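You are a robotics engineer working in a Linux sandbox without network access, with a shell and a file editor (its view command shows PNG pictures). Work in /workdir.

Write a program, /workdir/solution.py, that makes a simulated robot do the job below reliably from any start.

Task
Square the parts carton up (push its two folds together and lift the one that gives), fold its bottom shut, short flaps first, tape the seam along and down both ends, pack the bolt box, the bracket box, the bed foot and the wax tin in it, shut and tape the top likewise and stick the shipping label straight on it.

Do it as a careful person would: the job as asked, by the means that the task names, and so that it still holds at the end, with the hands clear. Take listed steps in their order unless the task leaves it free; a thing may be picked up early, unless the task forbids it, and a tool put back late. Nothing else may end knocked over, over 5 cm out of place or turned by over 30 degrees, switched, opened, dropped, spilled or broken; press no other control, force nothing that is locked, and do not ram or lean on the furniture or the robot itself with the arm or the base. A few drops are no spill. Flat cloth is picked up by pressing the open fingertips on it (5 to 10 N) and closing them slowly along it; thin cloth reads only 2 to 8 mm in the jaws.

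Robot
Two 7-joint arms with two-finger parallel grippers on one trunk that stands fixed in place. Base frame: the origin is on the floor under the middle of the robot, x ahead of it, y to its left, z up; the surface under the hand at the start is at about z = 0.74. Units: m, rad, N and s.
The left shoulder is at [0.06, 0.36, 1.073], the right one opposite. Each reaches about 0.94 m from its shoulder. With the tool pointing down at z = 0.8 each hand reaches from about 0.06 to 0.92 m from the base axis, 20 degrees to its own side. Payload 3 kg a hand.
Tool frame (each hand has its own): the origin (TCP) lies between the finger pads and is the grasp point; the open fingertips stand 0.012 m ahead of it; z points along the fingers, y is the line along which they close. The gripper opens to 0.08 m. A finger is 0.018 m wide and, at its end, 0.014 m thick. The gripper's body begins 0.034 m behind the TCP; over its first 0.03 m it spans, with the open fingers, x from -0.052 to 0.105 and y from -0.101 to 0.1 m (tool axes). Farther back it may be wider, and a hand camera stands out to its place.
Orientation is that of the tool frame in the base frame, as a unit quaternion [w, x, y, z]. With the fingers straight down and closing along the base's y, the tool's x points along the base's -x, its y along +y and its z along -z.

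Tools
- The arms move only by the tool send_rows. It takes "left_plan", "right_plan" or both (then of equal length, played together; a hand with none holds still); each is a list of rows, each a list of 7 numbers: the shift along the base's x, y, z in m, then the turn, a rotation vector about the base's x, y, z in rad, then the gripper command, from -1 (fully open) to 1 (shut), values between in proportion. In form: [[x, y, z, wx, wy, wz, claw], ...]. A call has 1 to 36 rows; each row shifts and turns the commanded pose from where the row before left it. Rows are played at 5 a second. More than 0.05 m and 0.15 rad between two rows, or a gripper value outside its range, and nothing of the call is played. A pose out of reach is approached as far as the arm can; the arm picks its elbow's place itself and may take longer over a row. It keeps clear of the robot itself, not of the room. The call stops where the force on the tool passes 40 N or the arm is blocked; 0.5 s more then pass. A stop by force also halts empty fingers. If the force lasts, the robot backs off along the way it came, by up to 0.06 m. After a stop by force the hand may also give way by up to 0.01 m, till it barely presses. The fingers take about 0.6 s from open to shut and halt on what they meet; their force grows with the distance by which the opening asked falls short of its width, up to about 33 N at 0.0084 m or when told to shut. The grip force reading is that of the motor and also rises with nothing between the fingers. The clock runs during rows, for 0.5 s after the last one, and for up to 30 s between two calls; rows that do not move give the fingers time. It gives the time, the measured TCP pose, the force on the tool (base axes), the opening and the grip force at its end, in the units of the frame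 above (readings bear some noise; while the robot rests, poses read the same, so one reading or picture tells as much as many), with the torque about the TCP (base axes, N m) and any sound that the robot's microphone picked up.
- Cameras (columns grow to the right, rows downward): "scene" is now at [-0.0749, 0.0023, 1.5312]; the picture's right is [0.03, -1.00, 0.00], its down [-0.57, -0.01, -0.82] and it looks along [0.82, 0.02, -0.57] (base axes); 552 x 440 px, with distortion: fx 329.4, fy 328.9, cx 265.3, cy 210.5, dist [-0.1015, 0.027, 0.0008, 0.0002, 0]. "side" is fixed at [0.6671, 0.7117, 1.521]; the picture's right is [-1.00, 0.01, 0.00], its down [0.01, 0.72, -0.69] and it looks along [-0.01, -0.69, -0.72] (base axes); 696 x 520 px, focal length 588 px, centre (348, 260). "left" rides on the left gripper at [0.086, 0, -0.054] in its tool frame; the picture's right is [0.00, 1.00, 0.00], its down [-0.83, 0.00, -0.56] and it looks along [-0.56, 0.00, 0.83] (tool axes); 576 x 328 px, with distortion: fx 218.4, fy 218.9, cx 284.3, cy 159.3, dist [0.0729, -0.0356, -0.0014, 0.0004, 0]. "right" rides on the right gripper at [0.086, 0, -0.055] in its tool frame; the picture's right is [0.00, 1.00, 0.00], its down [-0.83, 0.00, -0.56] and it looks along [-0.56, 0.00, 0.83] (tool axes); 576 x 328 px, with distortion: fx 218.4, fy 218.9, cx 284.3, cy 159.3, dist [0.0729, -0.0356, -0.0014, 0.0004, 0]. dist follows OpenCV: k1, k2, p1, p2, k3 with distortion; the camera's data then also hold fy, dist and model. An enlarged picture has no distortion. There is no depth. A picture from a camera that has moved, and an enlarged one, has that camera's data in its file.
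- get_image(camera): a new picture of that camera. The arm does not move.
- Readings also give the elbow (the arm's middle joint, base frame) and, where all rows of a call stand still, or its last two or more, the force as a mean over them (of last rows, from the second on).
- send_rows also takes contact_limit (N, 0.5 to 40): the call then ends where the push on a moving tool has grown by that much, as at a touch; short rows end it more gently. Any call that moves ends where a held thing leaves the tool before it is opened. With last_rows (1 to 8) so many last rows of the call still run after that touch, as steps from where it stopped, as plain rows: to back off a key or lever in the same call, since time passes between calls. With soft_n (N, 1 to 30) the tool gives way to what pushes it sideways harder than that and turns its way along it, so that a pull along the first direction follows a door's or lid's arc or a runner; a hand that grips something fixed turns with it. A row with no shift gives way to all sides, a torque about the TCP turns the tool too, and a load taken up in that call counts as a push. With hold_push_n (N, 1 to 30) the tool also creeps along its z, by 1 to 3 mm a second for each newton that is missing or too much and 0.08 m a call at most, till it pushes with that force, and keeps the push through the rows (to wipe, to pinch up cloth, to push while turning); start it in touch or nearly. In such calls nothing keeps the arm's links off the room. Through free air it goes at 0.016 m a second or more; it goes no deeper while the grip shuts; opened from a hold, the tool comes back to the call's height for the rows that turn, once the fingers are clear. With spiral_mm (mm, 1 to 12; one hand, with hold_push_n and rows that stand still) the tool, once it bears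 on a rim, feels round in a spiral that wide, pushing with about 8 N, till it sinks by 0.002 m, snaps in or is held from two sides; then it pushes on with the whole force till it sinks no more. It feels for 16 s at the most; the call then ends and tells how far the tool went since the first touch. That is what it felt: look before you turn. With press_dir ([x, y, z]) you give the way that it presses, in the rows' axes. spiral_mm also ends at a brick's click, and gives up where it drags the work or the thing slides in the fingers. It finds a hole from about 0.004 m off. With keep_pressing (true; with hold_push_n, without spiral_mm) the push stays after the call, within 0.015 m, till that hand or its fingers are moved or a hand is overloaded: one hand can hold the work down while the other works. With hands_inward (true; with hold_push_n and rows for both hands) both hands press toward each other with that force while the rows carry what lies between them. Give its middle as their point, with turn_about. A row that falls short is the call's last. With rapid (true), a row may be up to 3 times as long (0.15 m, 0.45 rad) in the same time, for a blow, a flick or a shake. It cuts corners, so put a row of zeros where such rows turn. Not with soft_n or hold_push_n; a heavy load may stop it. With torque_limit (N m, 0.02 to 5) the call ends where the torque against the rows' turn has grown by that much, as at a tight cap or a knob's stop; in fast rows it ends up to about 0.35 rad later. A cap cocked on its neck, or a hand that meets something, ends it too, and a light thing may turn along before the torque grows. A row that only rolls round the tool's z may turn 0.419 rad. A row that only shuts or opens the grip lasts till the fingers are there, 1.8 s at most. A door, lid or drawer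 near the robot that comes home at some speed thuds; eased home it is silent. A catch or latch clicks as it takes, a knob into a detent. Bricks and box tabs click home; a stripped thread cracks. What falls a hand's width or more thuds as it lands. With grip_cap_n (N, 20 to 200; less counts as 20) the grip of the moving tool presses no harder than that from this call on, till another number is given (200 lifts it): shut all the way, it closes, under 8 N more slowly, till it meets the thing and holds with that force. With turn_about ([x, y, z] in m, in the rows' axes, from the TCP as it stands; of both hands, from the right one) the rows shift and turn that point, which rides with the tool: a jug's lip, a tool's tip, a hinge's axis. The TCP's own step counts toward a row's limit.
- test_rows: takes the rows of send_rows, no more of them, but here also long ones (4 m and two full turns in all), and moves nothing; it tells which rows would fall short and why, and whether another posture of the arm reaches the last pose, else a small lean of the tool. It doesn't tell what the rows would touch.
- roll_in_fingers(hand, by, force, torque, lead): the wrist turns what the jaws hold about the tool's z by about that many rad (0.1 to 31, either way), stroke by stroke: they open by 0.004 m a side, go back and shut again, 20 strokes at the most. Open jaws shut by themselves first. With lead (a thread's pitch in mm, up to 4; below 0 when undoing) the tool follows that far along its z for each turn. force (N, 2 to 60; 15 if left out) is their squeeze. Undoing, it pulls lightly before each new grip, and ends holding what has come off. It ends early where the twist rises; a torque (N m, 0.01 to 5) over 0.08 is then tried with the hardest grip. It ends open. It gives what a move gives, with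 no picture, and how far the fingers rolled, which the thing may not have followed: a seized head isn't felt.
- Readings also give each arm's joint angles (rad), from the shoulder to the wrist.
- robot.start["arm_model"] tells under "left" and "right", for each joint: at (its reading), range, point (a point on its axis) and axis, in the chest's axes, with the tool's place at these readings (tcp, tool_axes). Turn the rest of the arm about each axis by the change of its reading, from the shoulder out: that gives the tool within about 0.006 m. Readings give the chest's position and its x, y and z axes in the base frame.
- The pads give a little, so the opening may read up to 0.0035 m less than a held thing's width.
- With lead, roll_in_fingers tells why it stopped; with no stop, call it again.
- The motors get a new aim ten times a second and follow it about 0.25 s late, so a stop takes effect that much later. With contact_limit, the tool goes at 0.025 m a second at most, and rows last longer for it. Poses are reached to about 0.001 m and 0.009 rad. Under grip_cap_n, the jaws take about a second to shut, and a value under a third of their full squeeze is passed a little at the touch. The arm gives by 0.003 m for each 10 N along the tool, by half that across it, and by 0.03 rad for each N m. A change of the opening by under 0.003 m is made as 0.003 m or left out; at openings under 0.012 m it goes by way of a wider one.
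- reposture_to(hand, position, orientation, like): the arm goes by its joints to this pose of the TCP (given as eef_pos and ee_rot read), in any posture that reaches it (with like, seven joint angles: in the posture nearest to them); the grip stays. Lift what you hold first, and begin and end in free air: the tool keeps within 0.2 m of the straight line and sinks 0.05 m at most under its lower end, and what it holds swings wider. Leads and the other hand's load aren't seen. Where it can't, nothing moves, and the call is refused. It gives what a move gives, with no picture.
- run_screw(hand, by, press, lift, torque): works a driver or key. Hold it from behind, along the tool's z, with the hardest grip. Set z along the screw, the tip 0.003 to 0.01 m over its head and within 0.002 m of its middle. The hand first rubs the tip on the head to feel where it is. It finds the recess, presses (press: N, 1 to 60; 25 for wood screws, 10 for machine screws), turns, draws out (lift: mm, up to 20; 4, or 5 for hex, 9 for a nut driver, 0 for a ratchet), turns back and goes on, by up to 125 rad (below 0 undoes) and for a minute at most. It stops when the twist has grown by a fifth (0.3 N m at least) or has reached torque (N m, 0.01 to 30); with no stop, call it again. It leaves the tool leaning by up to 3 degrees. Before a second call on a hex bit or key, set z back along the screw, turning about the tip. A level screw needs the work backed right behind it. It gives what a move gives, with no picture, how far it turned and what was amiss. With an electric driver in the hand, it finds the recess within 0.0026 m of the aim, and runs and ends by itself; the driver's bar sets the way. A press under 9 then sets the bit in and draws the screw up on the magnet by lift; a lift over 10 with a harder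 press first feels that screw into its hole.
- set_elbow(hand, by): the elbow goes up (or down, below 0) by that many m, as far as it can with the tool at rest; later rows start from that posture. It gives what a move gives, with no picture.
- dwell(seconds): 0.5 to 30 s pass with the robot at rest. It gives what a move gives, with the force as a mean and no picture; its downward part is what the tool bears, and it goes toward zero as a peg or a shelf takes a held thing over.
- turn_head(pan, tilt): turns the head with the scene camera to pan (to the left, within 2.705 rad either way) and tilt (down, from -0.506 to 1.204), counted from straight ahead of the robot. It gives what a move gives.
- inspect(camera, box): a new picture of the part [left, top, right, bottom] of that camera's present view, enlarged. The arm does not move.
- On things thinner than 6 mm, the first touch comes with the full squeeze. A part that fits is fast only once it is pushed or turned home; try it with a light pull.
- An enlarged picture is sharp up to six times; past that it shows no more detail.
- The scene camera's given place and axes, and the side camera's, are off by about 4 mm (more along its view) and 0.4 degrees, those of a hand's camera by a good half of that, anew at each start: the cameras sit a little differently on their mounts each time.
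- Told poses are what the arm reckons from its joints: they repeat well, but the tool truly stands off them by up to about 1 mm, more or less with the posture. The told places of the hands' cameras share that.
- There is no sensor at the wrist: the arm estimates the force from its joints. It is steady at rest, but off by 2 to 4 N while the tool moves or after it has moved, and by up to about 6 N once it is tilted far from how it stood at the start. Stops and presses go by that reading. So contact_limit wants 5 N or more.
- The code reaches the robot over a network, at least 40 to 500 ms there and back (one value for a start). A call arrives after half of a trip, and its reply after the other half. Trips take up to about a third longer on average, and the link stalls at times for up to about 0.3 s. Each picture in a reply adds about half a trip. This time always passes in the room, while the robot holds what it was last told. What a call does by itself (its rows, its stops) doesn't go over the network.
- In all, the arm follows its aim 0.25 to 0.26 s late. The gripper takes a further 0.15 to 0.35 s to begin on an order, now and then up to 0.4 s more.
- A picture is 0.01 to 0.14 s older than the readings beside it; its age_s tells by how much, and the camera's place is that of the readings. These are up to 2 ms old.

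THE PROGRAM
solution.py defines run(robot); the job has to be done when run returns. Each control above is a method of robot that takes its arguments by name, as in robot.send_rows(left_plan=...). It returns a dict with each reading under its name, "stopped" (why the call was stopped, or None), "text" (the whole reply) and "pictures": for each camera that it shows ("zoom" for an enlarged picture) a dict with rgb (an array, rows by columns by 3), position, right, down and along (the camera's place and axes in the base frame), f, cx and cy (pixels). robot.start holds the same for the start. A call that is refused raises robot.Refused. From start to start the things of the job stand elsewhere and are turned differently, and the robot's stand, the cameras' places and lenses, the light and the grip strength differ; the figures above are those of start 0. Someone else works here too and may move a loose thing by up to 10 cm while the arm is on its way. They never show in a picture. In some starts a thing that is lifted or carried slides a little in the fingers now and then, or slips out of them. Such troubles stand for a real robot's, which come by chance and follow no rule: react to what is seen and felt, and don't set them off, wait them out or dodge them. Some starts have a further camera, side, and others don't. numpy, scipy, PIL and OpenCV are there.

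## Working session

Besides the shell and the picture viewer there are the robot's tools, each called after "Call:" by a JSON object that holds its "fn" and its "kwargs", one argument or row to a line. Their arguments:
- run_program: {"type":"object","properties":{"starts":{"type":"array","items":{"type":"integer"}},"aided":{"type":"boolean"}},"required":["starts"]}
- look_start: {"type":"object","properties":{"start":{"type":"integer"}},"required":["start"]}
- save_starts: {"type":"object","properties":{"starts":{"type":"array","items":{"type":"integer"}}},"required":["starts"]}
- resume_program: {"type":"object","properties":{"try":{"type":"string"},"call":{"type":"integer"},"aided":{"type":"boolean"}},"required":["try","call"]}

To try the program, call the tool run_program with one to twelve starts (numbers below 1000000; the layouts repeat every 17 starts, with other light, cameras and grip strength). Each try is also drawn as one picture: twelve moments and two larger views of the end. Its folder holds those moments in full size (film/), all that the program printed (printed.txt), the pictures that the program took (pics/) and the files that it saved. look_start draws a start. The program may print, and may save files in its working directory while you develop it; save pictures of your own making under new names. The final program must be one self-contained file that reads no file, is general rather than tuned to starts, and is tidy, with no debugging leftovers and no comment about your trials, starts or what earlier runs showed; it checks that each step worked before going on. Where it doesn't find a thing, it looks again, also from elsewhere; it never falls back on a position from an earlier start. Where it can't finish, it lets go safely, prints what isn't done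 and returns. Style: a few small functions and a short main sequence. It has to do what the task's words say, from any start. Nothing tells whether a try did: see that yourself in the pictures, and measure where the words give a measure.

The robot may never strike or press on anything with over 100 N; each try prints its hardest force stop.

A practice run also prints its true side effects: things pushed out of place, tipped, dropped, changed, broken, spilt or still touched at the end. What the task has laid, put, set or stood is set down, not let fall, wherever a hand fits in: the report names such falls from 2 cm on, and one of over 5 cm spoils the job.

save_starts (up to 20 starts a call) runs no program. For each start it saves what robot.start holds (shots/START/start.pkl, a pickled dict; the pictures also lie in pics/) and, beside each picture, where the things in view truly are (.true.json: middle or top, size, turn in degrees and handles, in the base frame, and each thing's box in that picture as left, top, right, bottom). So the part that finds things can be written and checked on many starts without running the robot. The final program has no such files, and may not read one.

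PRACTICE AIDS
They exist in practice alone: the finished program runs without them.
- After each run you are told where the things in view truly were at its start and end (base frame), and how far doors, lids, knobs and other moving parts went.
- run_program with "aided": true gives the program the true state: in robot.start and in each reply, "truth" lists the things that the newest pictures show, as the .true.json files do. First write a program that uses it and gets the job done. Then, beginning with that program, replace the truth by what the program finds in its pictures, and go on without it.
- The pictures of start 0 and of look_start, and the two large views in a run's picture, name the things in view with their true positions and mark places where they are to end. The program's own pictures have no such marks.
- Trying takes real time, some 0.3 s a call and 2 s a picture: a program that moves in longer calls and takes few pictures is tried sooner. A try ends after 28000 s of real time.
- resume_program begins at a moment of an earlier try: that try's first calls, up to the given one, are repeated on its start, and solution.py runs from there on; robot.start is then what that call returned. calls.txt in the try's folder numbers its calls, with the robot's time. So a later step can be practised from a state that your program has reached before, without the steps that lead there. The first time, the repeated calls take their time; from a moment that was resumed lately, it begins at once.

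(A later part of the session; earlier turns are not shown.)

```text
truly, at the start (base frame, m): parts carton middle [0.671, 0.065, 0.742], turned -86.0 degrees; bolt box middle [0.893, 0.164, 0.756], turned 136.0 degrees; parts carton inside top [0.627, 0.062, 0.818], turned -86.0 degrees; bracket box middle [0.895, -0.18, 0.757], turned -3.0 degrees; bed foot middle [0.67, 0.346, 0.758], turned 161.0 degrees; wax tin middle [0.79, -0.465, 0.752], turned -170.0 degrees; shipping label middle [0.8, 0.323, 0.815], turned -74.0 degrees; parts carton back bottom flap middle [0.593, -0.091, 0.751], turned to 0.0 degrees (shut 90.0, open 0.0); parts carton back wall middle [0.681, -0.085, 0.751], turned to 178.0 degrees (shut 90.0, open 0.0); parts carton back top flap middle [0.77, -0.079, 0.751], turned to 0.0 degrees (shut 90.0, open 0.0); red tape gun middle [0.764, -0.321, 0.769], turned 10.0 degrees; label feeder middle [0.83, 0.332, 0.777], turned -74.0 degrees; parts carton front bottom flap middle [0.583, 0.059, 0.742], turned to 0.0 degrees (shut 90.0, open 0.0); parts carton left bottom flap middle [0.584, 0.094, 0.748], turned to 0.0 degrees (shut 90.0, open 0.0); parts carton left wall middle [0.669, 0.1, 0.748], turned to 2.0 degrees (shut 90.0, open 0.0); parts carton front top flap middle [0.76, 0.071, 0.742], turned to 0.0 degrees (shut 90.0, open 0.0)
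truly, at the end (base frame, m): parts carton middle [0.62, -0.024, 0.866], turned -45.0 degrees; bolt box middle [0.702, 0.459, 0.756], turned 146.0 degrees; parts carton inside top [0.675, 0.03, 0.911], turned -45.0 degrees; bracket box middle [0.662, -0.463, 0.757], turned 88.0 degrees; bed foot middle [0.67, 0.346, 0.758], turned 161.0 degrees; wax tin middle [0.79, -0.465, 0.752], turned -170.0 degrees; shipping label middle [0.8, 0.323, 0.815], turned -74.0 degrees; parts carton right bottom flap middle [0.73, -0.023, 0.908], turned to 97.9 degrees (shut 90.0, open 0.0); parts carton left bottom flap middle [0.624, 0.079, 0.912], turned to 91.3 degrees (shut 90.0, open 0.0); parts carton right wall middle [0.756, -0.051, 0.866], turned to 87.5 degrees (shut 90.0, open 0.0); parts carton left wall middle [0.598, 0.107, 0.866], turned to 87.5 degrees (shut 90.0, open 0.0); parts carton front bottom flap middle [0.647, 0.003, 0.917], turned to 90.2 degrees (shut 90.0, open 0.0); parts carton back bottom flap middle [0.706, 0.053, 0.917], turned to 90.5 degrees (shut 90.0, open 0.0); parts carton back wall middle [0.733, 0.08, 0.866], turned to 92.5 degrees (shut 90.0, open 0.0); parts carton right top flap middle [0.756, -0.051, 0.782], turned to -0.0 degrees (shut 90.0, open 0.0); parts carton left top flap middle [0.598, 0.107, 0.782], turned to 0.0 degrees (shut 90.0, open 0.0)
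truly, parts that move: parts carton back bottom flap turns from 90 (shut) to 0 (open) degrees: 0 at the start, -2.4 to 90.5 on the way, 90.5 at the end; parts carton back wall turns from 90 (shut) to 0 (open) degrees: 178 at the start, 45 to 178 on the way, 92.5 at the end; parts carton back top flap turns from 90 (shut) to 0 (open) degrees: 0 at the start, 0 to 1.6 on the way, 1.1 at the end; parts carton front bottom flap turns from 90 (shut) to 0 (open) degrees: 0 at the start, -1.5 to 90.4 on the way, 90.2 at the end; parts carton left bottom flap turns from 90 (shut) to 0 (open) degrees: 0 at the start, 0 to 152.8 on the way, 91.3 at the end; parts carton left wall turns from 90 (shut) to 0 (open) degrees: 2 at the start, 2 to 135.1 on the way, 87.5 at the end; parts carton front top flap turns from 90 (shut) to 0 (open) degrees: 0 at the start, 0 to 1.8 on the way, 0.8 at the end; parts carton left top flap turns from 90 (shut) to 0 (open) degrees: 0 at the start, 0 to 0 on the way, 0 at the end

start 307: the program ran to its end; ended at 343 s after 143 calls; force stops 0; side effects: none; picture: runs/079_start307/film.png
truly, at the start (base frame, m): parts carton middle [0.666, 0.1, 0.742], turned -87.0 degrees; bolt box middle [0.656, 0.502, 0.756], turned -43.0 degrees; parts carton inside top [0.621, 0.098, 0.818], turned -87.0 degrees; bracket box middle [0.848, -0.452, 0.757], turned 146.0 degrees; bed foot middle [0.652, 0.374, 0.758], turned -129.0 degrees; wax tin middle [0.749, -0.495, 0.752], turned 57.0 degrees; shipping label middle [0.906, 0.235, 0.815], turned -83.0 degrees; parts carton back bottom flap middle [0.585, -0.054, 0.751], turned to 0.0 degrees (shut 90.0, open 0.0); parts carton back wall middle [0.673, -0.05, 0.751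], turned to 178.0 degrees (shut 90.0, open 0.0); parts carton right top flap middle [0.76, -0.081, 0.744], turned to -0.0 degrees (shut 90.0, open 0.0); parts carton back top flap middle [0.762, -0.045, 0.751], turned to 0.0 degrees (shut 90.0, open 0.0); red tape gun middle [0.764, -0.271, 0.769], turned 10.0 degrees; parts carton front bottom flap middle [0.577, 0.095, 0.742], turned to 0.0 degrees (shut 90.0, open 0.0); parts carton left bottom flap middle [0.579, 0.131, 0.748], turned to 0.0 degrees (shut 90.0, open 0.0); parts carton left wall middle [0.664, 0.135, 0.748], turned to 2.0 degrees (shut 90.0, open 0.0); parts carton front top flap middle [0.755, 0.104, 0.742], turned to 0.0 degrees (shut 90.0, open 0.0)
truly, at the end (base frame, m): parts carton middle [0.627, -0.02, 0.866], turned -43.0 degrees; bolt box middle [0.656, 0.502, 0.756], turned -43.0 degrees; parts carton inside top [0.679, 0.036, 0.911], turned -43.0 degrees; bracket box middle [0.848, -0.452, 0.757], turned 146.0 degrees; bed foot middle [0.652, 0.374, 0.758], turned -129.0 degrees; wax tin middle [0.749, -0.495, 0.752], turned 57.0 degrees; shipping label middle [0.906, 0.235, 0.815], turned -83.0 degrees; parts carton left bottom flap middle [0.626, 0.083, 0.913], turned to 90.3 degrees (shut 90.0, open 0.0); parts carton right bottom flap middle [0.737, -0.015, 0.907], turned to 99.4 degrees (shut 90.0, open 0.0); parts carton left wall middle [0.599, 0.11, 0.866], turned to 87.8 degrees (shut 90.0, open 0.0); parts carton right wall middle [0.764, -0.042, 0.866], turned to 87.8 degrees (shut 90.0, open 0.0); parts carton front bottom flap middle [0.653, 0.008, 0.917], turned to 90.3 degrees (shut 90.0, open 0.0); parts carton back bottom flap middle [0.71, 0.061, 0.917], turned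 to 90.3 degrees (shut 90.0, open 0.0); parts carton back wall middle [0.736, 0.089, 0.866], turned to 92.2 degrees (shut 90.0, open 0.0); red tape gun middle [0.776, -0.272, 0.769], turned 10.0 degrees; parts carton left top flap middle [0.599, 0.11, 0.782], turned to 0.0 degrees (shut 90.0, open 0.0)
truly, parts that move: parts carton back bottom flap turns from 90 (shut) to 0 (open) degrees: 0 at the start, -2.3 to 90.4 on the way, 90.3 at the end; parts carton back wall turns from 90 (shut) to 0 (open) degrees: 178 at the start, 45 to 178 on the way, 92.2 at the end; parts carton right top flap turns from 90 (shut) to 0 (open) degrees: -0 at the start, -0 to -0 on the way, -0 at the end; parts carton back top flap turns from 90 (shut) to 0 (open) degrees: 0 at the start, -0.1 to 1 on the way, 0.6 at the end; parts carton front bottom flap turns from 90 (shut) to 0 (open) degrees: 0 at the start, -1.5 to 90.4 on the way, 90.3 at the end; parts carton left bottom flap turns from 90 (shut) to 0 (open) degrees: 0 at the start, 0 to 151.6 on the way, 90.3 at the end; parts carton left wall turns from 90 (shut) to 0 (open) degrees: 2 at the start, 2 to 135.1 on the way, 87.8 at the end; parts carton front top flap turns from 90 (shut) to 0 (open) degrees: 0 at the start, 0 to 1.5 on the way, 0.8 at the end

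start 308: the program ran to its end; ended at 395 s after 179 calls; force stops 0; side effects: none; picture: runs/079_start308/film.png
truly, at the start (base frame, m): parts carton middle [0.674, 0.247, 0.742], turned -91.0 degrees; bolt box middle [0.626, 0.468, 0.756], turned 110.0 degrees; parts carton inside top [0.63, 0.248, 0.818], turned -91.0 degrees; bracket box middle [0.912, -0.375, 0.757], turned -136.0 degrees; bed foot middle [0.733, 0.545, 0.758], turned 10.0 degrees; wax tin middle [0.68, -0.401, 0.752], turned -62.0 degrees; shipping label middle [0.856, 0.38, 0.815], turned -90.0 degrees; parts carton left bottom flap middle [0.59, 0.284, 0.748], turned to 0.0 degrees (shut 90.0, open 0.0); parts carton left wall middle [0.675, 0.282, 0.748], turned to 2.0 degrees (shut 90.0, open 0.0); parts carton front bottom flap middle [0.585, 0.249, 0.742], turned to 0.0 degrees (shut 90.0, open 0.0); parts carton back bottom flap middle [0.582, 0.099, 0.751], turned to 0.0 degrees (shut 90.0, open 0.0); parts carton left top flap middle [0.76, 0.28, 0.748], turned to 0.0 degrees (shut 90.0, open 0.0); parts carton front top flap middle [0.763, 0.245, 0.742], turned to 0.0 degrees (shut 90.0, open 0.0); parts carton back wall middle [0.671, 0.097, 0.751], turned to 178.0 degrees (shut 90.0, open 0.0); label feeder middle [0.886, 0.38, 0.777], turned -90.0 degrees
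truly, at the end (base frame, m): parts carton middle [0.608, -0.003, 0.866], turned -45.0 degrees; bolt box middle [0.626, 0.468, 0.756], turned 110.0 degrees; parts carton inside top [0.663, 0.051, 0.911], turned -45.0 degrees; bracket box middle [0.862, -0.375, 0.757], turned -140.0 degrees; bed foot middle [0.733, 0.545, 0.758], turned 10.0 degrees; wax tin middle [0.68, -0.401, 0.752], turned -62.0 degrees; shipping label middle [0.856, 0.38, 0.815], turned -90.0 degrees; parts carton right bottom flap middle [0.718, -0.003, 0.908], turned to 98.3 degrees (shut 90.0, open 0.0); parts carton left bottom flap middle [0.612, 0.1, 0.912], turned to 91.7 degrees (shut 90.0, open 0.0); parts carton left wall middle [0.587, 0.129, 0.866], turned to 87.5 degrees (shut 90.0, open 0.0); parts carton right wall middle [0.744, -0.03, 0.866], turned to 87.5 degrees (shut 90.0, open 0.0); parts carton front bottom flap middle [0.635, 0.024, 0.917], turned to 90.3 degrees (shut 90.0, open 0.0); parts carton back bottom flap middle [0.695, 0.074, 0.917], turned to 90.5 degrees (shut 90.0, open 0.0); red tape gun middle [0.764, -0.221, 0.769], turned 10.0 degrees; parts carton back wall middle [0.722, 0.101, 0.866], turned to 92.5 degrees (shut 90.0, open 0.0); parts carton left top flap middle [0.587, 0.129, 0.782], turned to 0.0 degrees (shut 90.0, open 0.0)
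truly, parts that move: parts carton left bottom flap turns from 90 (shut) to 0 (open) degrees: 0 at the start, 0 to 153.6 on the way, 91.7 at the end; parts carton left wall turns from 90 (shut) to 0 (open) degrees: 2 at the start, 2 to 135.1 on the way, 87.5 at the end; parts carton front bottom flap turns from 90 (shut) to 0 (open) degrees: 0 at the start, -1.5 to 90.4 on the way, 90.3 at the end; parts carton back bottom flap turns from 90 (shut) to 0 (open) degrees: 0 at the start, -2.2 to 90.5 on the way, 90.5 at the end; parts carton left top flap turns from 90 (shut) to 0 (open) degrees: 0 at the start, 0 to 0 on the way, 0 at the end; parts carton front top flap turns from 90 (shut) to 0 (open) degrees: 0 at the start, 0 to 1.7 on the way, 1.7 at the end; parts carton back wall turns from 90 (shut) to 0 (open) degrees: 178 at the start, 45 to 178 on the way, 92.5 at the end; parts carton back top flap turns from 90 (shut) to 0 (open) degrees: 0 at the start, 0 to 1.8 on the way, 1.7 at the end

start 309: the program ran to its end; ended at 408 s after 197 calls; force stops 0; side effects: none; picture: runs/079_start309/film.png
truly, at the start (base frame, m): parts carton middle [0.715, 0.095, 0.742], turned -90.0 degrees; bolt box middle [0.756, 0.483, 0.756], turned 42.0 degrees; parts carton inside top [0.67, 0.095, 0.818], turned -90.0 degrees; bracket box middle [0.839, -0.41, 0.757], turned 16.0 degrees; bed foot middle [0.892, 0.223, 0.758], turned 115.0 degrees; wax tin middle [0.715, -0.484, 0.752], turned 119.0 degrees; shipping label middle [0.856, 0.33, 0.815], turned -90.0 degrees; parts carton left bottom flap middle [0.63, 0.13, 0.748], turned to 0.0 degrees (shut 90.0, open 0.0); red tape gun middle [0.764, -0.271, 0.769], turned 10.0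 degrees; parts carton back bottom flap middle [0.626, -0.055, 0.751], turned to 0.0 degrees (shut 90.0, open 0.0); parts carton left wall middle [0.715, 0.13, 0.748], turned to 2.0 degrees (shut 90.0, open 0.0); label feeder middle [0.886, 0.33, 0.777], turned -90.0 degrees; parts carton front bottom flap middle [0.626, 0.095, 0.742], turned to 0.0 degrees (shut 90.0, open 0.0); parts carton back wall middle [0.715, -0.055, 0.751], turned to 178.0 degrees (shut 90.0, open 0.0); parts carton left top flap middle [0.8, 0.13, 0.748], turned to 0.0 degrees (shut 90.0, open 0.0); parts carton back top flap middle [0.804, -0.055, 0.751], turned to 0.0 degrees (shut 90.0, open 0.0)
truly, at the end (base frame, m): parts carton middle [0.601, -0.008, 0.866], turned -47.0 degrees; bolt box middle [0.756, 0.483, 0.756], turned 42.0 degrees; parts carton inside top [0.657, 0.044, 0.911], turned -47.0 degrees; bracket box middle [0.839, -0.41, 0.757], turned 16.0 degrees; bed foot middle [0.66, 0.343, 0.758], turned 159.0 degrees; wax tin middle [0.715, -0.484, 0.752], turned 119.0 degrees; shipping label middle [0.856, 0.33, 0.815], turned -90.0 degrees; parts carton right bottom flap middle [0.711, -0.011, 0.913], turned to 90.9 degrees (shut 90.0, open 0.0); parts carton left bottom flap middle [0.608, 0.095, 0.911], turned to 93.2 degrees (shut 90.0, open 0.0); parts carton left wall middle [0.583, 0.124, 0.866], turned to 87.6 degrees (shut 90.0, open 0.0); parts carton right wall middle [0.736, -0.039, 0.866], turned to 87.6 degrees (shut 90.0, open 0.0); parts carton front bottom flap middle [0.629, 0.018, 0.917], turned to 90.4 degrees (shut 90.0, open 0.0); parts carton back bottom flap middle [0.69, 0.066, 0.917], turned to 90.3 degrees (shut 90.0, open 0.0); parts carton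 back wall middle [0.717, 0.093, 0.866], turned to 92.4 degrees (shut 90.0, open 0.0); red tape gun middle [0.765, -0.275, 0.769], turned 12.0 degrees; parts carton right top flap middle [0.736, -0.04, 0.782], turned to -0.0 degrees (shut 90.0, open 0.0)
truly, parts that move: parts carton left bottom flap turns from 90 (shut) to 0 (open) degrees: 0 at the start, 0 to 165.3 on the way, 93.2 at the end; parts carton back bottom flap turns from 90 (shut) to 0 (open) degrees: 0 at the start, -2.5 to 90.4 on the way, 90.3 at the end; parts carton left wall turns from 90 (shut) to 0 (open) degrees: 2 at the start, 2 to 135.1 on the way, 87.6 at the end; parts carton front bottom flap turns from 90 (shut) to 0 (open) degrees: 0 at the start, -1.4 to 90.5 on the way, 90.4 at the end; parts carton back wall turns from 90 (shut) to 0 (open) degrees: 178 at the start, 45 to 178 on the way, 92.4 at the end; parts carton left top flap turns from 90 (shut) to 0 (open) degrees: 0 at the start, 0 to 0 on the way, 0 at the end; parts carton back top flap turns from 90 (shut) to 0 (open) degrees: 0 at the start, -0.6 to 1.3 on the way, 0.1 at the end; parts carton front top flap turns from 90 (shut) to 0 (open) degrees: 0 at the start, -0.4 to 1.1 on the way, -0.4 at the end

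start 310: the program ran to its end; ended at 296 s after 145 calls; force stops 0; side effects: none; picture: runs/079_start310/film.png
truly, at the start (base frame, m): parts carton middle [0.7, 0.094, 0.742], turned -93.0 degrees; bolt box middle [0.626, 0.283, 0.756], turned -10.0 degrees; parts carton inside top [0.656, 0.096, 0.818], turned -93.0 degrees; bracket box middle [0.864, -0.425, 0.757], turned 6.0 degrees; bed foot middle [0.877, 0.049, 0.758], turned 10.0 degrees; wax tin middle [0.736, -0.444, 0.752], turned -89.0 degrees; shipping label middle [0.834, 0.309, 0.815], turned -112.0 degrees; red tape gun middle [0.764, -0.271, 0.769], turned 10.0 degrees; parts carton left bottom flap middle [0.617, 0.133, 0.748], turned to 0.0 degrees (shut 90.0, open 0.0); parts carton right bottom flap middle [0.606, -0.086, 0.744], turned to -0.0 degrees (shut 90.0, open 0.0); parts carton left wall middle [0.702, 0.129, 0.748], turned to 2.0 degrees (shut 90.0, open 0.0); parts carton back wall middle [0.693, -0.056, 0.751], turned to 178.0 degrees (shut 90.0, open 0.0); parts carton front bottom flap middle [0.612, 0.098, 0.742], turned to 0.0 degrees (shut 90.0, open 0.0); parts carton back bottom flap middle [0.604, -0.051, 0.751], turned to 0.0 degrees (shut 90.0, open 0.0); parts carton back top flap middle [0.782, -0.06, 0.751], turned to 0.0 degrees (shut 90.0, open 0.0); label feeder middle [0.863, 0.297, 0.777], turned -112.0 degrees
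truly, at the end (base frame, m): parts carton middle [0.744, -0.193, 0.866], turned -39.0 degrees; bolt box middle [0.619, 0.31, 0.756], turned -53.0 degrees; parts carton inside top [0.792, -0.134, 0.911], turned -39.0 degrees; bracket box middle [0.864, -0.425, 0.757], turned 6.0 degrees; bed foot middle [0.698, 0.415, 0.758], turned -80.0 degrees; wax tin middle [0.736, -0.444, 0.752], turned -89.0 degrees; shipping label middle [0.834, 0.309, 0.815], turned -112.0 degrees; parts carton front bottom flap middle [0.768, -0.164, 0.917], turned to 90.4 degrees (shut 90.0, open 0.0); parts carton left bottom flap middle [0.737, -0.09, 0.912], turned to 91.8 degrees (shut 90.0, open 0.0); parts carton right bottom flap middle [0.853, -0.181, 0.908], turned to 97.5 degrees (shut 90.0, open 0.0); parts carton back bottom flap middle [0.821, -0.107, 0.917], turned to 90.5 degrees (shut 90.0, open 0.0); parts carton left wall middle [0.708, -0.065, 0.866], turned to 87.7 degrees (shut 90.0, open 0.0); parts carton front top flap middle [0.744, -0.193, 0.778], turned to 0.4 degrees (shut 90.0, open 0.0)
truly, parts that move: parts carton left bottom flap turns from 90 (shut) to 0 (open) degrees: 0 at the start, 0 to 153.1 on the way, 91.8 at the end; parts carton right bottom flap turns from 90 (shut) to 0 (open) degrees: -0 at the start, -0 to 172 on the way, 97.5 at the end; parts carton left wall turns from 90 (shut) to 0 (open) degrees: 2 at the start, 2 to 135.1 on the way, 87.7 at the end; parts carton back wall turns from 90 (shut) to 0 (open) degrees: 178 at the start, 45 to 178 on the way, 92.3 at the end; parts carton front bottom flap turns from 90 (shut) to 0 (open) degrees: 0 at the start, -1.5 to 90.4 on the way, 90.4 at the end; parts carton back bottom flap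 turns from 90 (shut) to 0 (open) degrees: 0 at the start, -2.3 to 90.6 on the way, 90.5 at the end; parts carton back top flap turns from 90 (shut) to 0 (open) degrees: 0 at the start, 0 to 1.6 on the way, 1.2 at the end; parts carton left top flap turns from 90 (shut) to 0 (open) degrees: 0 at the start, -0.1 to 0 on the way, -0.1 at the end

start 311: the program ran to its end; ended at 445 s after 212 calls; force stops 0; side effects: pk gun on the floor; picture: runs/079_start311/film.png
truly, at the start (base frame, m): parts carton middle [0.715, 0.095, 0.742], turned -90.0 degrees; bolt box middle [0.692, 0.331, 0.756], turned 173.0 degrees; parts carton inside top [0.67, 0.095, 0.818], turned -90.0 degrees; bracket box middle [0.861, -0.474, 0.757], turned -27.0 degrees; bed foot middle [0.821, 0.45, 0.758], turned -124.0 degrees; wax tin middle [0.759, -0.483, 0.752], turned 63.0 degrees; shipping label middle [0.856, 0.33, 0.815], turned -90.0 degrees; parts carton right bottom flap middle [0.63, -0.09, 0.744], turned to -0.0 degrees (shut 90.0, open 0.0); parts carton back bottom flap middle [0.626, -0.055, 0.751], turned to 0.0 degrees (shut 90.0, open 0.0); parts carton back wall middle [0.715, -0.055, 0.751], turned to 178.0 degrees (shut 90.0, open 0.0); red tape gun middle [0.764, -0.271, 0.769], turned 10.0 degrees; parts carton back top flap middle [0.804, -0.055, 0.751], turned to 0.0 degrees (shut 90.0, open 0.0); parts carton front bottom flap middle [0.626, 0.095, 0.742], turned to 0.0 degrees (shut 90.0, open 0.0); parts carton left bottom flap middle [0.63, 0.13, 0.748], turned to 0.0 degrees (shut 90.0, open 0.0); parts carton left wall middle [0.715, 0.13, 0.748], turned to 2.0 degrees (shut 90.0, open 0.0); parts carton front top flap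 middle [0.804, 0.095, 0.742], turned to 0.0 degrees (shut 90.0, open 0.0)
truly, at the end (base frame, m): parts carton middle [0.66, 0.131, 0.866], turned -44.0 degrees; bolt box middle [0.694, 0.338, 0.756], turned 173.0 degrees; parts carton inside top [0.713, 0.187, 0.911], turned -44.0 degrees; bracket box middle [0.861, -0.474, 0.757], turned -27.0 degrees; bed foot middle [0.821, 0.45, 0.758], turned -124.0 degrees; wax tin middle [0.759, -0.483, 0.752], turned 63.0 degrees; shipping label middle [0.856, 0.33, 0.815], turned -90.0 degrees; parts carton left bottom flap middle [0.662, 0.235, 0.912], turned to 91.3 degrees (shut 90.0, open 0.0); parts carton left wall middle [0.635, 0.263, 0.866], turned to 87.8 degrees (shut 90.0, open 0.0); parts carton front bottom flap middle [0.687, 0.159, 0.917], turned to 90.3 degrees (shut 90.0, open 0.0); parts carton back bottom flap middle [0.744, 0.211, 0.917], turned to 90.3 degrees (shut 90.0, open 0.0); parts carton right bottom flap middle [0.769, 0.134, 0.911], turned to 93.1 degrees (shut 90.0, open 0.0); parts carton back wall middle [0.771, 0.238, 0.866], turned to 92.2 degrees (shut 90.0, open 0.0)
truly, parts that move: parts carton right bottom flap turns from 90 (shut) to 0 (open) degrees: -0 at the start, -0 to 163.7 on the way, 93.1 at the end; parts carton back bottom flap turns from 90 (shut) to 0 (open) degrees: 0 at the start, -2.4 to 90.4 on the way, 90.3 at the end; parts carton back wall turns from 90 (shut) to 0 (open) degrees: 178 at the start, 45 to 178 on the way, 92.2 at the end; parts carton back top flap turns from 90 (shut) to 0 (open) degrees: 0 at the start, -0.3 to 7 on the way, 1 at the end; parts carton front bottom flap turns from 90 (shut) to 0 (open) degrees: 0 at the start, -1.4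 to 90.4 on the way, 90.3 at the end; parts carton left bottom flap turns from 90 (shut) to 0 (open) degrees: 0 at the start, 0 to 160.9 on the way, 91.3 at the end; parts carton left wall turns from 90 (shut) to 0 (open) degrees: 2 at the start, 2 to 135.1 on the way, 87.8 at the end; parts carton front top flap turns from 90 (shut) to 0 (open) degrees: 0 at the start, -1.9 to 9.7 on the way, -1.3 at the end
```

```bash
cd /workdir; dev/clean; for d in runs/079_start*; do echo "== ${d: -3}"; grep -E '^!|^DONE' $d/log.txt | grep -v 'SNAG\|STOP.*practice\|!  saw' | sed 's/red tape gun //; s/^! *//' | awk '!/FALLEN [0-9] [46] /' | cut -c1-110 | tr '\n' ';' | cut -c1-650; echo; done
```

```text
402997d3e5517f450b70c719feaa71ea  ../solution.py
== 300
CASE (5, 0.5);LET GO lay_tape 4 9 gap 0.0285;FALLEN 0 2 x0.702 y-0.381 ya10;hang_and_lay x0.767 y-0.370 ya10;DONE t=398;

== 301
CASE (1, 0.9);LET GO lay_tape 10 12 gap 0.0266;DONE t=352;

== 302
CASE (3, 0.9);LET GO lay_tape 8 9 gap 0.0;FALLEN 3 2 x0.945 y-0.279 ya111;tip_over x0.945 y-0.281 ya110;FALLEN 0 2 x0.998 y-0.251 ya106;drag x0.998 y-0.251 ya106 x0.758 y-0.251 ya106;FALLEN 0 2 x0.962 y-0.238 ya112;drag x0.962 y-0.238 ya112 x0.782 y-0.238 ya112;FALLEN 0 2 x0.790 y-0.236 ya114;hang_and_lay x0.766 y-0.273 ya10;DONE t=437;

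== 303
CASE (0, 0.8);LET GO tape 21 27 gap 0.0;FALLEN 1 2 x0.915 y-0.102 ya-63;drag x0.915 y-0.102 ya-64 x0.825 y-0.282 ya-64;FALLEN 1 2 x0.834 y-0.277 ya-69;hang_and_lay x0.767 y-0.271 ya10;DONE t=427;

== 304
CASE (13, 0.8);LET GO put_gun_back 9 12 gap 0.0286;STOP lay_gun_down 1040 call 109 stopped in row 3 (right hand): the held thing left the tool; the commanded pos;STOP lay_gun_down 1042 call 114 stopped in row 12 (right hand): the held thing left the tool; the commanded po;FALLEN 0 2 x1.022 y-0.327 ya129;drag x1.022 y-0.327 ya129 x0.752 y-0.267 ya129;FALLEN 0 2 x0.757 y-0.260 ya136;hang_and_lay x0.767 y-0.270 ya10;DONE t=303;

== 305
CASE (12, 0.3);LET GO lay_tape 0 3 gap 0.0302;FALLEN 0 2 x0.685 y-0.289 ya9;hang_and_lay x0.765 y-0.270 ya10;DONE t=423;

== 306
CASE (12, 0.9);STOP lift_gun 947 call 97 stopped in row 6 (right hand): the held thing left the tool; the commanded pose is n;LET GO lay_tape 9 11 gap 0.033;FALLEN 0 2 x0.675 y-0.331 ya10;hang_and_lay x0.764 y-0.321 ya10;DONE t=406;

== 307
CASE (12, 0.6);LET GO lay_tape 1 3 gap 0.029;FALLEN 0 2 x0.699 y-0.286 ya10;hang_and_lay x0.766 y-0.272 ya10;DONE t=341;

== 308
CASE (1, 0.4);LET GO lay_tape 4 12 gap 0.0285;DONE t=394;

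== 309
CASE (14, 0.4);LET GO put_gun_back 4 12 gap 0.0;FALLEN 1 2 x0.660 y-0.331 ya173;drag x0.660 y-0.329 ya171 x0.660 y-0.269 ya171;FALLEN 1 2 x0.665 y-0.275 ya-188;hang_and_lay x0.765 y-0.268 ya10;drag_carton x0.606 y0.103 ya-83 DN lo90 sh95 x0.660 y0.040 ya-45 UP lo-65 sh-42;drag_carton x0.646 y0.045 ya-58 DN lo72 sh97 x0.660 y0.040 ya-45 UP lo-65 sh-42;drag_carton x0.646 y0.046 ya-56 DN lo72 sh99 x0.660 y0.040 ya-45 UP lo-65 sh-42;drag_carton x0.649 y0.047 ya-56 DN lo74 sh99 x0.660 y0.040 ya-45 UP lo-65 sh-42;DONE t=408;

== 310
CASE (13, 0.15);LET GO put_gun_back 1 12 gap 0.0;FALLEN 3 2 x0.663 y0.077 ya134;tip_over x0.663 y0.077 ya134;CRAMPED x0.663 y0.077 ya134;EXC Failed('a thing that is needed stays out of sight or reach') [('complete', 1935), ('complete', 1767), ('at;

== 311
CASE (13, 0.5);LET GO put_gun_back 6 12 gap 0.0;CRAMPED x0.749 y-0.065 ya-26 DN lo90 sh95;drag_carton x0.749 y-0.065 ya-26 DN lo90 sh95 x0.645 y0.186 ya-45 DN lo90 sh95;.253.8 #123 drag_carton/tr l F-2,1,0 e-16,0,1 g79.9 left hand out of reach, approached as far as the arm can: ;CRAMPED x0.643 y0.179 ya-46 DN lo104 sh91;drag_carton x0.643 y0.179 ya-46 DN lo104 sh91 x0.645 y-0.024 ya-45 DN lo104 sh91;CRAMPED x0.647 y-0.019 ya-46 DN lo90 sh95;drag_carton x0.647 y-0.019 ya-46 DN lo90 sh95 x0.715 y0.186 ya-45 DN lo90 sh95;CRAMPED x0.716 y0.182 ya-44 DN lo104 sh89;drag_carton x0.716 y0.182 ya-44 DN lo104 sh89 x0.645 y-0.024 ya-45 DN lo104 sh89;CRA
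```

```bash
cd /workdir && md5sum solution.py /tmp/w/sol_078.py && wc -l solution.py && grep -n -i -E "truth|aided|open\(|pickle|imwrite|debug|trial|earlier run|start [0-9]" solution.py | head -20; ls
```

```text
402997d3e5517f450b70c719feaa71ea  solution.py
402997d3e5517f450b70c719feaa71ea  /tmp/w/sol_078.py
1787 solution.py
567:                trial = replace(best, **{field: getattr(best, field) + sign * step})
568:                if (value := score(trial)) > top:
569:                    best, top = trial, value
680:def break_open(rig, flat):
1646:        break_open(job.rig, lying.flat())
__pycache__
dev
pics
runs
shots
solution.py
start0
```

Call:
{"fn": "run_program", "kwargs": {
  "starts": [254,255,256,257,258,259,260,261,262,263,264,265],
  "aided": false
}}

```text
start 254: the program ran to its end; ended at 941 s after 410 calls; force stops 1, the hardest at 40 N; side effects: none; picture: runs/080_start254/film.png
truly, at the start (base frame, m): parts carton middle [0.703, 0.078, 0.742], turned -104.0 degrees; bolt box middle [0.63, 0.309, 0.756], turned -1.0 degrees; parts carton inside top [0.659, 0.089, 0.818], turned -104.0 degrees; bracket box middle [0.932, -0.466, 0.757], turned 107.0 degrees; bed foot middle [0.684, 0.436, 0.758], turned -20.0 degrees; wax tin middle [0.618, -0.452, 0.752], turned 54.0 degrees; shipping label middle [0.843, 0.324, 0.815], turned -125.0 degrees; parts carton left bottom flap middle [0.629, 0.133, 0.748], turned to 0.0 degrees (shut 90.0, open 0.0); parts carton right bottom flap middle [0.576, -0.081, 0.744], turned to -0.0 degrees (shut 90.0, open 0.0); parts carton right wall middle [0.658, -0.102, 0.744], turned to 2.0 degrees (shut 90.0, open 0.0); parts carton back bottom flap middle [0.58, -0.046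, 0.751], turned to 0.0 degrees (shut 90.0, open 0.0); parts carton back wall middle [0.666, -0.067, 0.751], turned to 178.0 degrees (shut 90.0, open 0.0); parts carton front bottom flap middle [0.616, 0.1, 0.742], turned to 0.0 degrees (shut 90.0, open 0.0); parts carton right top flap middle [0.74, -0.122, 0.744], turned to -0.0 degrees (shut 90.0, open 0.0); parts carton left wall middle [0.711, 0.112, 0.748], turned to 2.0 degrees (shut 90.0, open 0.0); parts carton back top flap middle [0.753, -0.089, 0.751], turned to 0.0 degrees (shut 90.0, open 0.0)
truly, at the end (base frame, m): parts carton middle [0.611, -0.014, 0.792], turned 137.0 degrees; bolt box middle [0.681, 0.069, 0.759], turned -133.0 degrees; parts carton inside top [0.663, 0.042, 0.748], turned 137.0 degrees; bracket box middle [0.681, 0.064, 0.792], turned -133.0 degrees; bed foot middle [0.628, 0.01, 0.761], turned -17.0 degrees; wax tin middle [0.63, 0.011, 0.792], turned 56.0 degrees; shipping label middle [0.645, 0.017, 0.845], turned -132.0 degrees; parts carton right top flap middle [0.608, 0.096, 0.835], turned to 95.5 degrees (shut 90.0, open 0.0); parts carton front top flap middle [0.637, 0.014, 0.843], turned to 90.3 degrees (shut 90.0, open 0.0); parts carton back top flap middle [0.685, 0.075, 0.843], turned to 90.3 degrees (shut 90.0, open 0.0); parts carton left top flap middle [0.714, -0.007, 0.839], turned to 90.1 degrees (shut 90.0, open 0.0); parts carton right wall middle [0.58, 0.121, 0.792], turned to 87.4 degrees (shut 90.0, open 0.0)
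truly, parts that move: parts carton left bottom flap turns from 90 (shut) to 0 (open) degrees: 0 at the start, 0 to 158.4 on the way, 89.7 at the end; parts carton right bottom flap turns from 90 (shut) to 0 (open) degrees: -0 at the start, -0 to 169.2 on the way, 93.2 at the end; parts carton right wall turns from 90 (shut) to 0 (open) degrees: 2 at the start, 2 to 135.1 on the way, 87.4 at the end; parts carton back bottom flap turns from 90 (shut) to 0 (open) degrees: 0 at the start, -2.4 to 90.5 on the way, 90 at the end; parts carton back wall turns from 90 (shut) to 0 (open) degrees: 178 at the start, 45 to 178 on the way, 92.6 at the end; parts carton front bottom flap turns from 90 (shut) to 0 (open) degrees: 0 at the start, -1.5 to 90.4 on the way, 90 at the end; parts carton right top flap turns from 90 (shut) to 0 (open) degrees: -0 at the start, -76.8 to 166 on the way, 95.5 at the end; parts carton left wall turns from 90 (shut) to 0 (open) degrees: 2 at the start, 2 to 135.1 on the way, 87.4 at the end
The carton is packed, taped and labelled.

start 255: the program ran to its end; ended at 730 s after 366 calls; force stops 0; side effects: none; picture: runs/080_start255/film.png
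truly, at the start (base frame, m): parts carton middle [0.671, 0.064, 0.742], turned -86.0 degrees; bolt box middle [0.893, 0.164, 0.756], turned 136.0 degrees; parts carton inside top [0.627, 0.061, 0.818], turned -86.0 degrees; bracket box middle [0.895, -0.18, 0.757], turned -3.0 degrees; bed foot middle [0.67, 0.346, 0.758], turned 161.0 degrees; wax tin middle [0.79, -0.465, 0.752], turned -170.0 degrees; shipping label middle [0.8, 0.323, 0.815], turned -74.0 degrees; parts carton back bottom flap middle [0.593, -0.091, 0.751], turned to 0.0 degrees (shut 90.0, open 0.0); parts carton back wall middle [0.681, -0.085, 0.751], turned to 178.0 degrees (shut 90.0, open 0.0); red tape gun middle [0.764, -0.321, 0.769], turned 10.0 degrees; parts carton back top flap middle [0.77, -0.079, 0.751], turned to 0.0 degrees (shut 90.0, open 0.0); parts carton left bottom flap middle [0.584, 0.094, 0.748], turned to 0.0 degrees (shut 90.0, open 0.0); parts carton front bottom flap middle [0.583, 0.059, 0.742], turned to 0.0 degrees (shut 90.0, open 0.0); parts carton left wall middle [0.669, 0.1, 0.748], turned to 2.0 degrees (shut 90.0, open 0.0); parts carton front top flap middle [0.76, 0.07, 0.742], turned to 0.0 degrees (shut 90.0, open 0.0); parts carton left top flap middle [0.754, 0.105, 0.748], turned to 0.0 degrees (shut 90.0, open 0.0)
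truly, at the end (base frame, m): parts carton middle [0.617, -0.011, 0.792], turned 137.0 degrees; bolt box middle [0.688, 0.071, 0.759], turned 47.0 degrees; parts carton inside top [0.669, 0.045, 0.748], turned 137.0 degrees; bracket box middle [0.689, 0.075, 0.792], turned -132.0 degrees; bed foot middle [0.633, 0.015, 0.761], turned 13.0 degrees; wax tin middle [0.638, 0.017, 0.792], turned 148.0 degrees; shipping label middle [0.651, 0.015, 0.845], turned -132.0 degrees; parts carton right top flap middle [0.614, 0.099, 0.836], turned to 94.2 degrees (shut 90.0, open 0.0); parts carton front top flap middle [0.643, 0.017, 0.843], turned to 90.3 degrees (shut 90.0, open 0.0); parts carton back top flap middle [0.691, 0.078, 0.843], turned to 90.3 degrees (shut 90.0, open 0.0); parts carton left top flap middle [0.72, -0.004, 0.839], turned to 90.0 degrees (shut 90.0, open 0.0); parts carton right wall middle [0.585, 0.124, 0.792], turned to 87.5 degrees (shut 90.0, open 0.0)
truly, parts that move: parts carton back bottom flap turns from 90 (shut) to 0 (open) degrees: 0 at the start, -2.4 to 90.4 on the way, 90 at the end; parts carton back wall turns from 90 (shut) to 0 (open) degrees: 178 at the start, 45 to 178 on the way, 92.5 at the end; parts carton back top flap turns from 90 (shut) to 0 (open) degrees: 0 at the start, -114.6 to 90.4 on the way, 90.3 at the end; parts carton left bottom flap turns from 90 (shut) to 0 (open) degrees: 0 at the start, 0 to 152.5 on the way, 89.7 at the end; parts carton front bottom flap turns from 90 (shut) to 0 (open) degrees: 0 at the start, -1.5 to 90.4 on the way, 90 at the end; parts carton left wall turns from 90 (shut) to 0 (open) degrees: 2 at the start, 2 to 135.1 on the way, 87.5 at the end; parts carton front top flap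 turns from 90 (shut) to 0 (open) degrees: 0 at the start, -112.8 to 90.4 on the way, 90.3 at the end; parts carton left top flap turns from 90 (shut) to 0 (open) degrees: 0 at the start, -76.7 to 158.5 on the way, 90 at the end
The carton is packed, taped and labelled.

start 256: the program ran to its end; ended at 724 s after 335 calls; force stops 0; side effects: none; picture: runs/080_start256/film.png
truly, at the start (base frame, m): bolt box middle [0.656, 0.502, 0.756], turned -43.0 degrees; parts carton inside top [0.621, 0.098, 0.818], turned -87.0 degrees; bracket box middle [0.848, -0.452, 0.757], turned 146.0 degrees; bed foot middle [0.652, 0.374, 0.758], turned -129.0 degrees; wax tin middle [0.749, -0.495, 0.752], turned 57.0 degrees; shipping label middle [0.906, 0.235, 0.815], turned -83.0 degrees; parts carton right bottom flap middle [0.59, -0.089, 0.744], turned to -0.0 degrees (shut 90.0, open 0.0); parts carton back bottom flap middle [0.585, -0.054, 0.751], turned to 0.0 degrees (shut 90.0, open 0.0); parts carton right wall middle [0.675, -0.085, 0.744], turned to 2.0 degrees (shut 90.0, open 0.0); parts carton back wall middle [0.673, -0.05, 0.751], turned to 178.0 degrees (shut 90.0, open 0.0); parts carton left bottom flap middle [0.579, 0.131, 0.748], turned to 0.0 degrees (shut 90.0, open 0.0); parts carton front bottom flap middle [0.577, 0.095, 0.742], turned to 0.0 degrees (shut 90.0, open 0.0); parts carton left wall middle [0.664, 0.135, 0.748], turned to 2.0 degrees (shut 90.0, open 0.0); parts carton back top flap middle [0.762, -0.045, 0.751], turned to 0.0 degrees (shut 90.0, open 0.0); red tape gun middle [0.764, -0.271, 0.769], turned 10.0 degrees; parts carton left top flap middle [0.749, 0.139, 0.748], turned to 0.0 degrees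 (shut 90.0, open 0.0)
truly, at the end (base frame, m): parts carton middle [0.609, -0.013, 0.792], turned 136.0 degrees; bolt box middle [0.677, 0.072, 0.759], turned -132.0 degrees; parts carton inside top [0.662, 0.043, 0.748], turned 136.0 degrees; bracket box middle [0.679, 0.078, 0.792], turned -133.0 degrees; bed foot middle [0.626, 0.018, 0.761], turned -127.0 degrees; wax tin middle [0.625, 0.018, 0.792], turned 60.0 degrees; shipping label middle [0.637, 0.017, 0.845], turned -132.0 degrees; parts carton right top flap middle [0.607, 0.098, 0.833], turned to 98.7 degrees (shut 90.0, open 0.0); parts carton front top flap middle [0.635, 0.015, 0.843], turned to 90.3 degrees (shut 90.0, open 0.0); parts carton back top flap middle [0.684, 0.076, 0.843], turned to 90.2 degrees (shut 90.0, open 0.0); parts carton left top flap middle [0.712, -0.007, 0.839], turned to 90.0 degrees (shut 90.0, open 0.0); parts carton right wall middle [0.578, 0.122, 0.792], turned to 87.4 degrees (shut 90.0, open 0.0)
truly, parts that move: parts carton right bottom flap turns from 90 (shut) to 0 (open) degrees: -0 at the start, -0 to 170.7 on the way, 93.2 at the end; parts carton back bottom flap turns from 90 (shut) to 0 (open) degrees: 0 at the start, -2.3 to 90.5 on the way, 90 at the end; parts carton right wall turns from 90 (shut) to 0 (open) degrees: 2 at the start, 2 to 135.1 on the way, 87.4 at the end; parts carton back wall turns from 90 (shut) to 0 (open) degrees: 178 at the start, 45 to 178 on the way, 92.6 at the end; parts carton left bottom flap turns from 90 (shut) to 0 (open) degrees: 0 at the start, 0 to 157 on the way, 89.7 at the end; parts carton front bottom flap turns from 90 (shut) to 0 (open) degrees: 0 at the start, -1.5 to 90.4 on the way, 90 at the end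; parts carton left wall turns from 90 (shut) to 0 (open) degrees: 2 at the start, 2 to 135.1 on the way, 87.4 at the end; parts carton back top flap turns from 90 (shut) to 0 (open) degrees: 0 at the start, -114.3 to 90.4 on the way, 90.2 at the end
The carton is packed, taped and labelled.

start 257: the program ran to its end; ended at 745 s after 349 calls; force stops 0; side effects: none; picture: runs/080_start257/film.png
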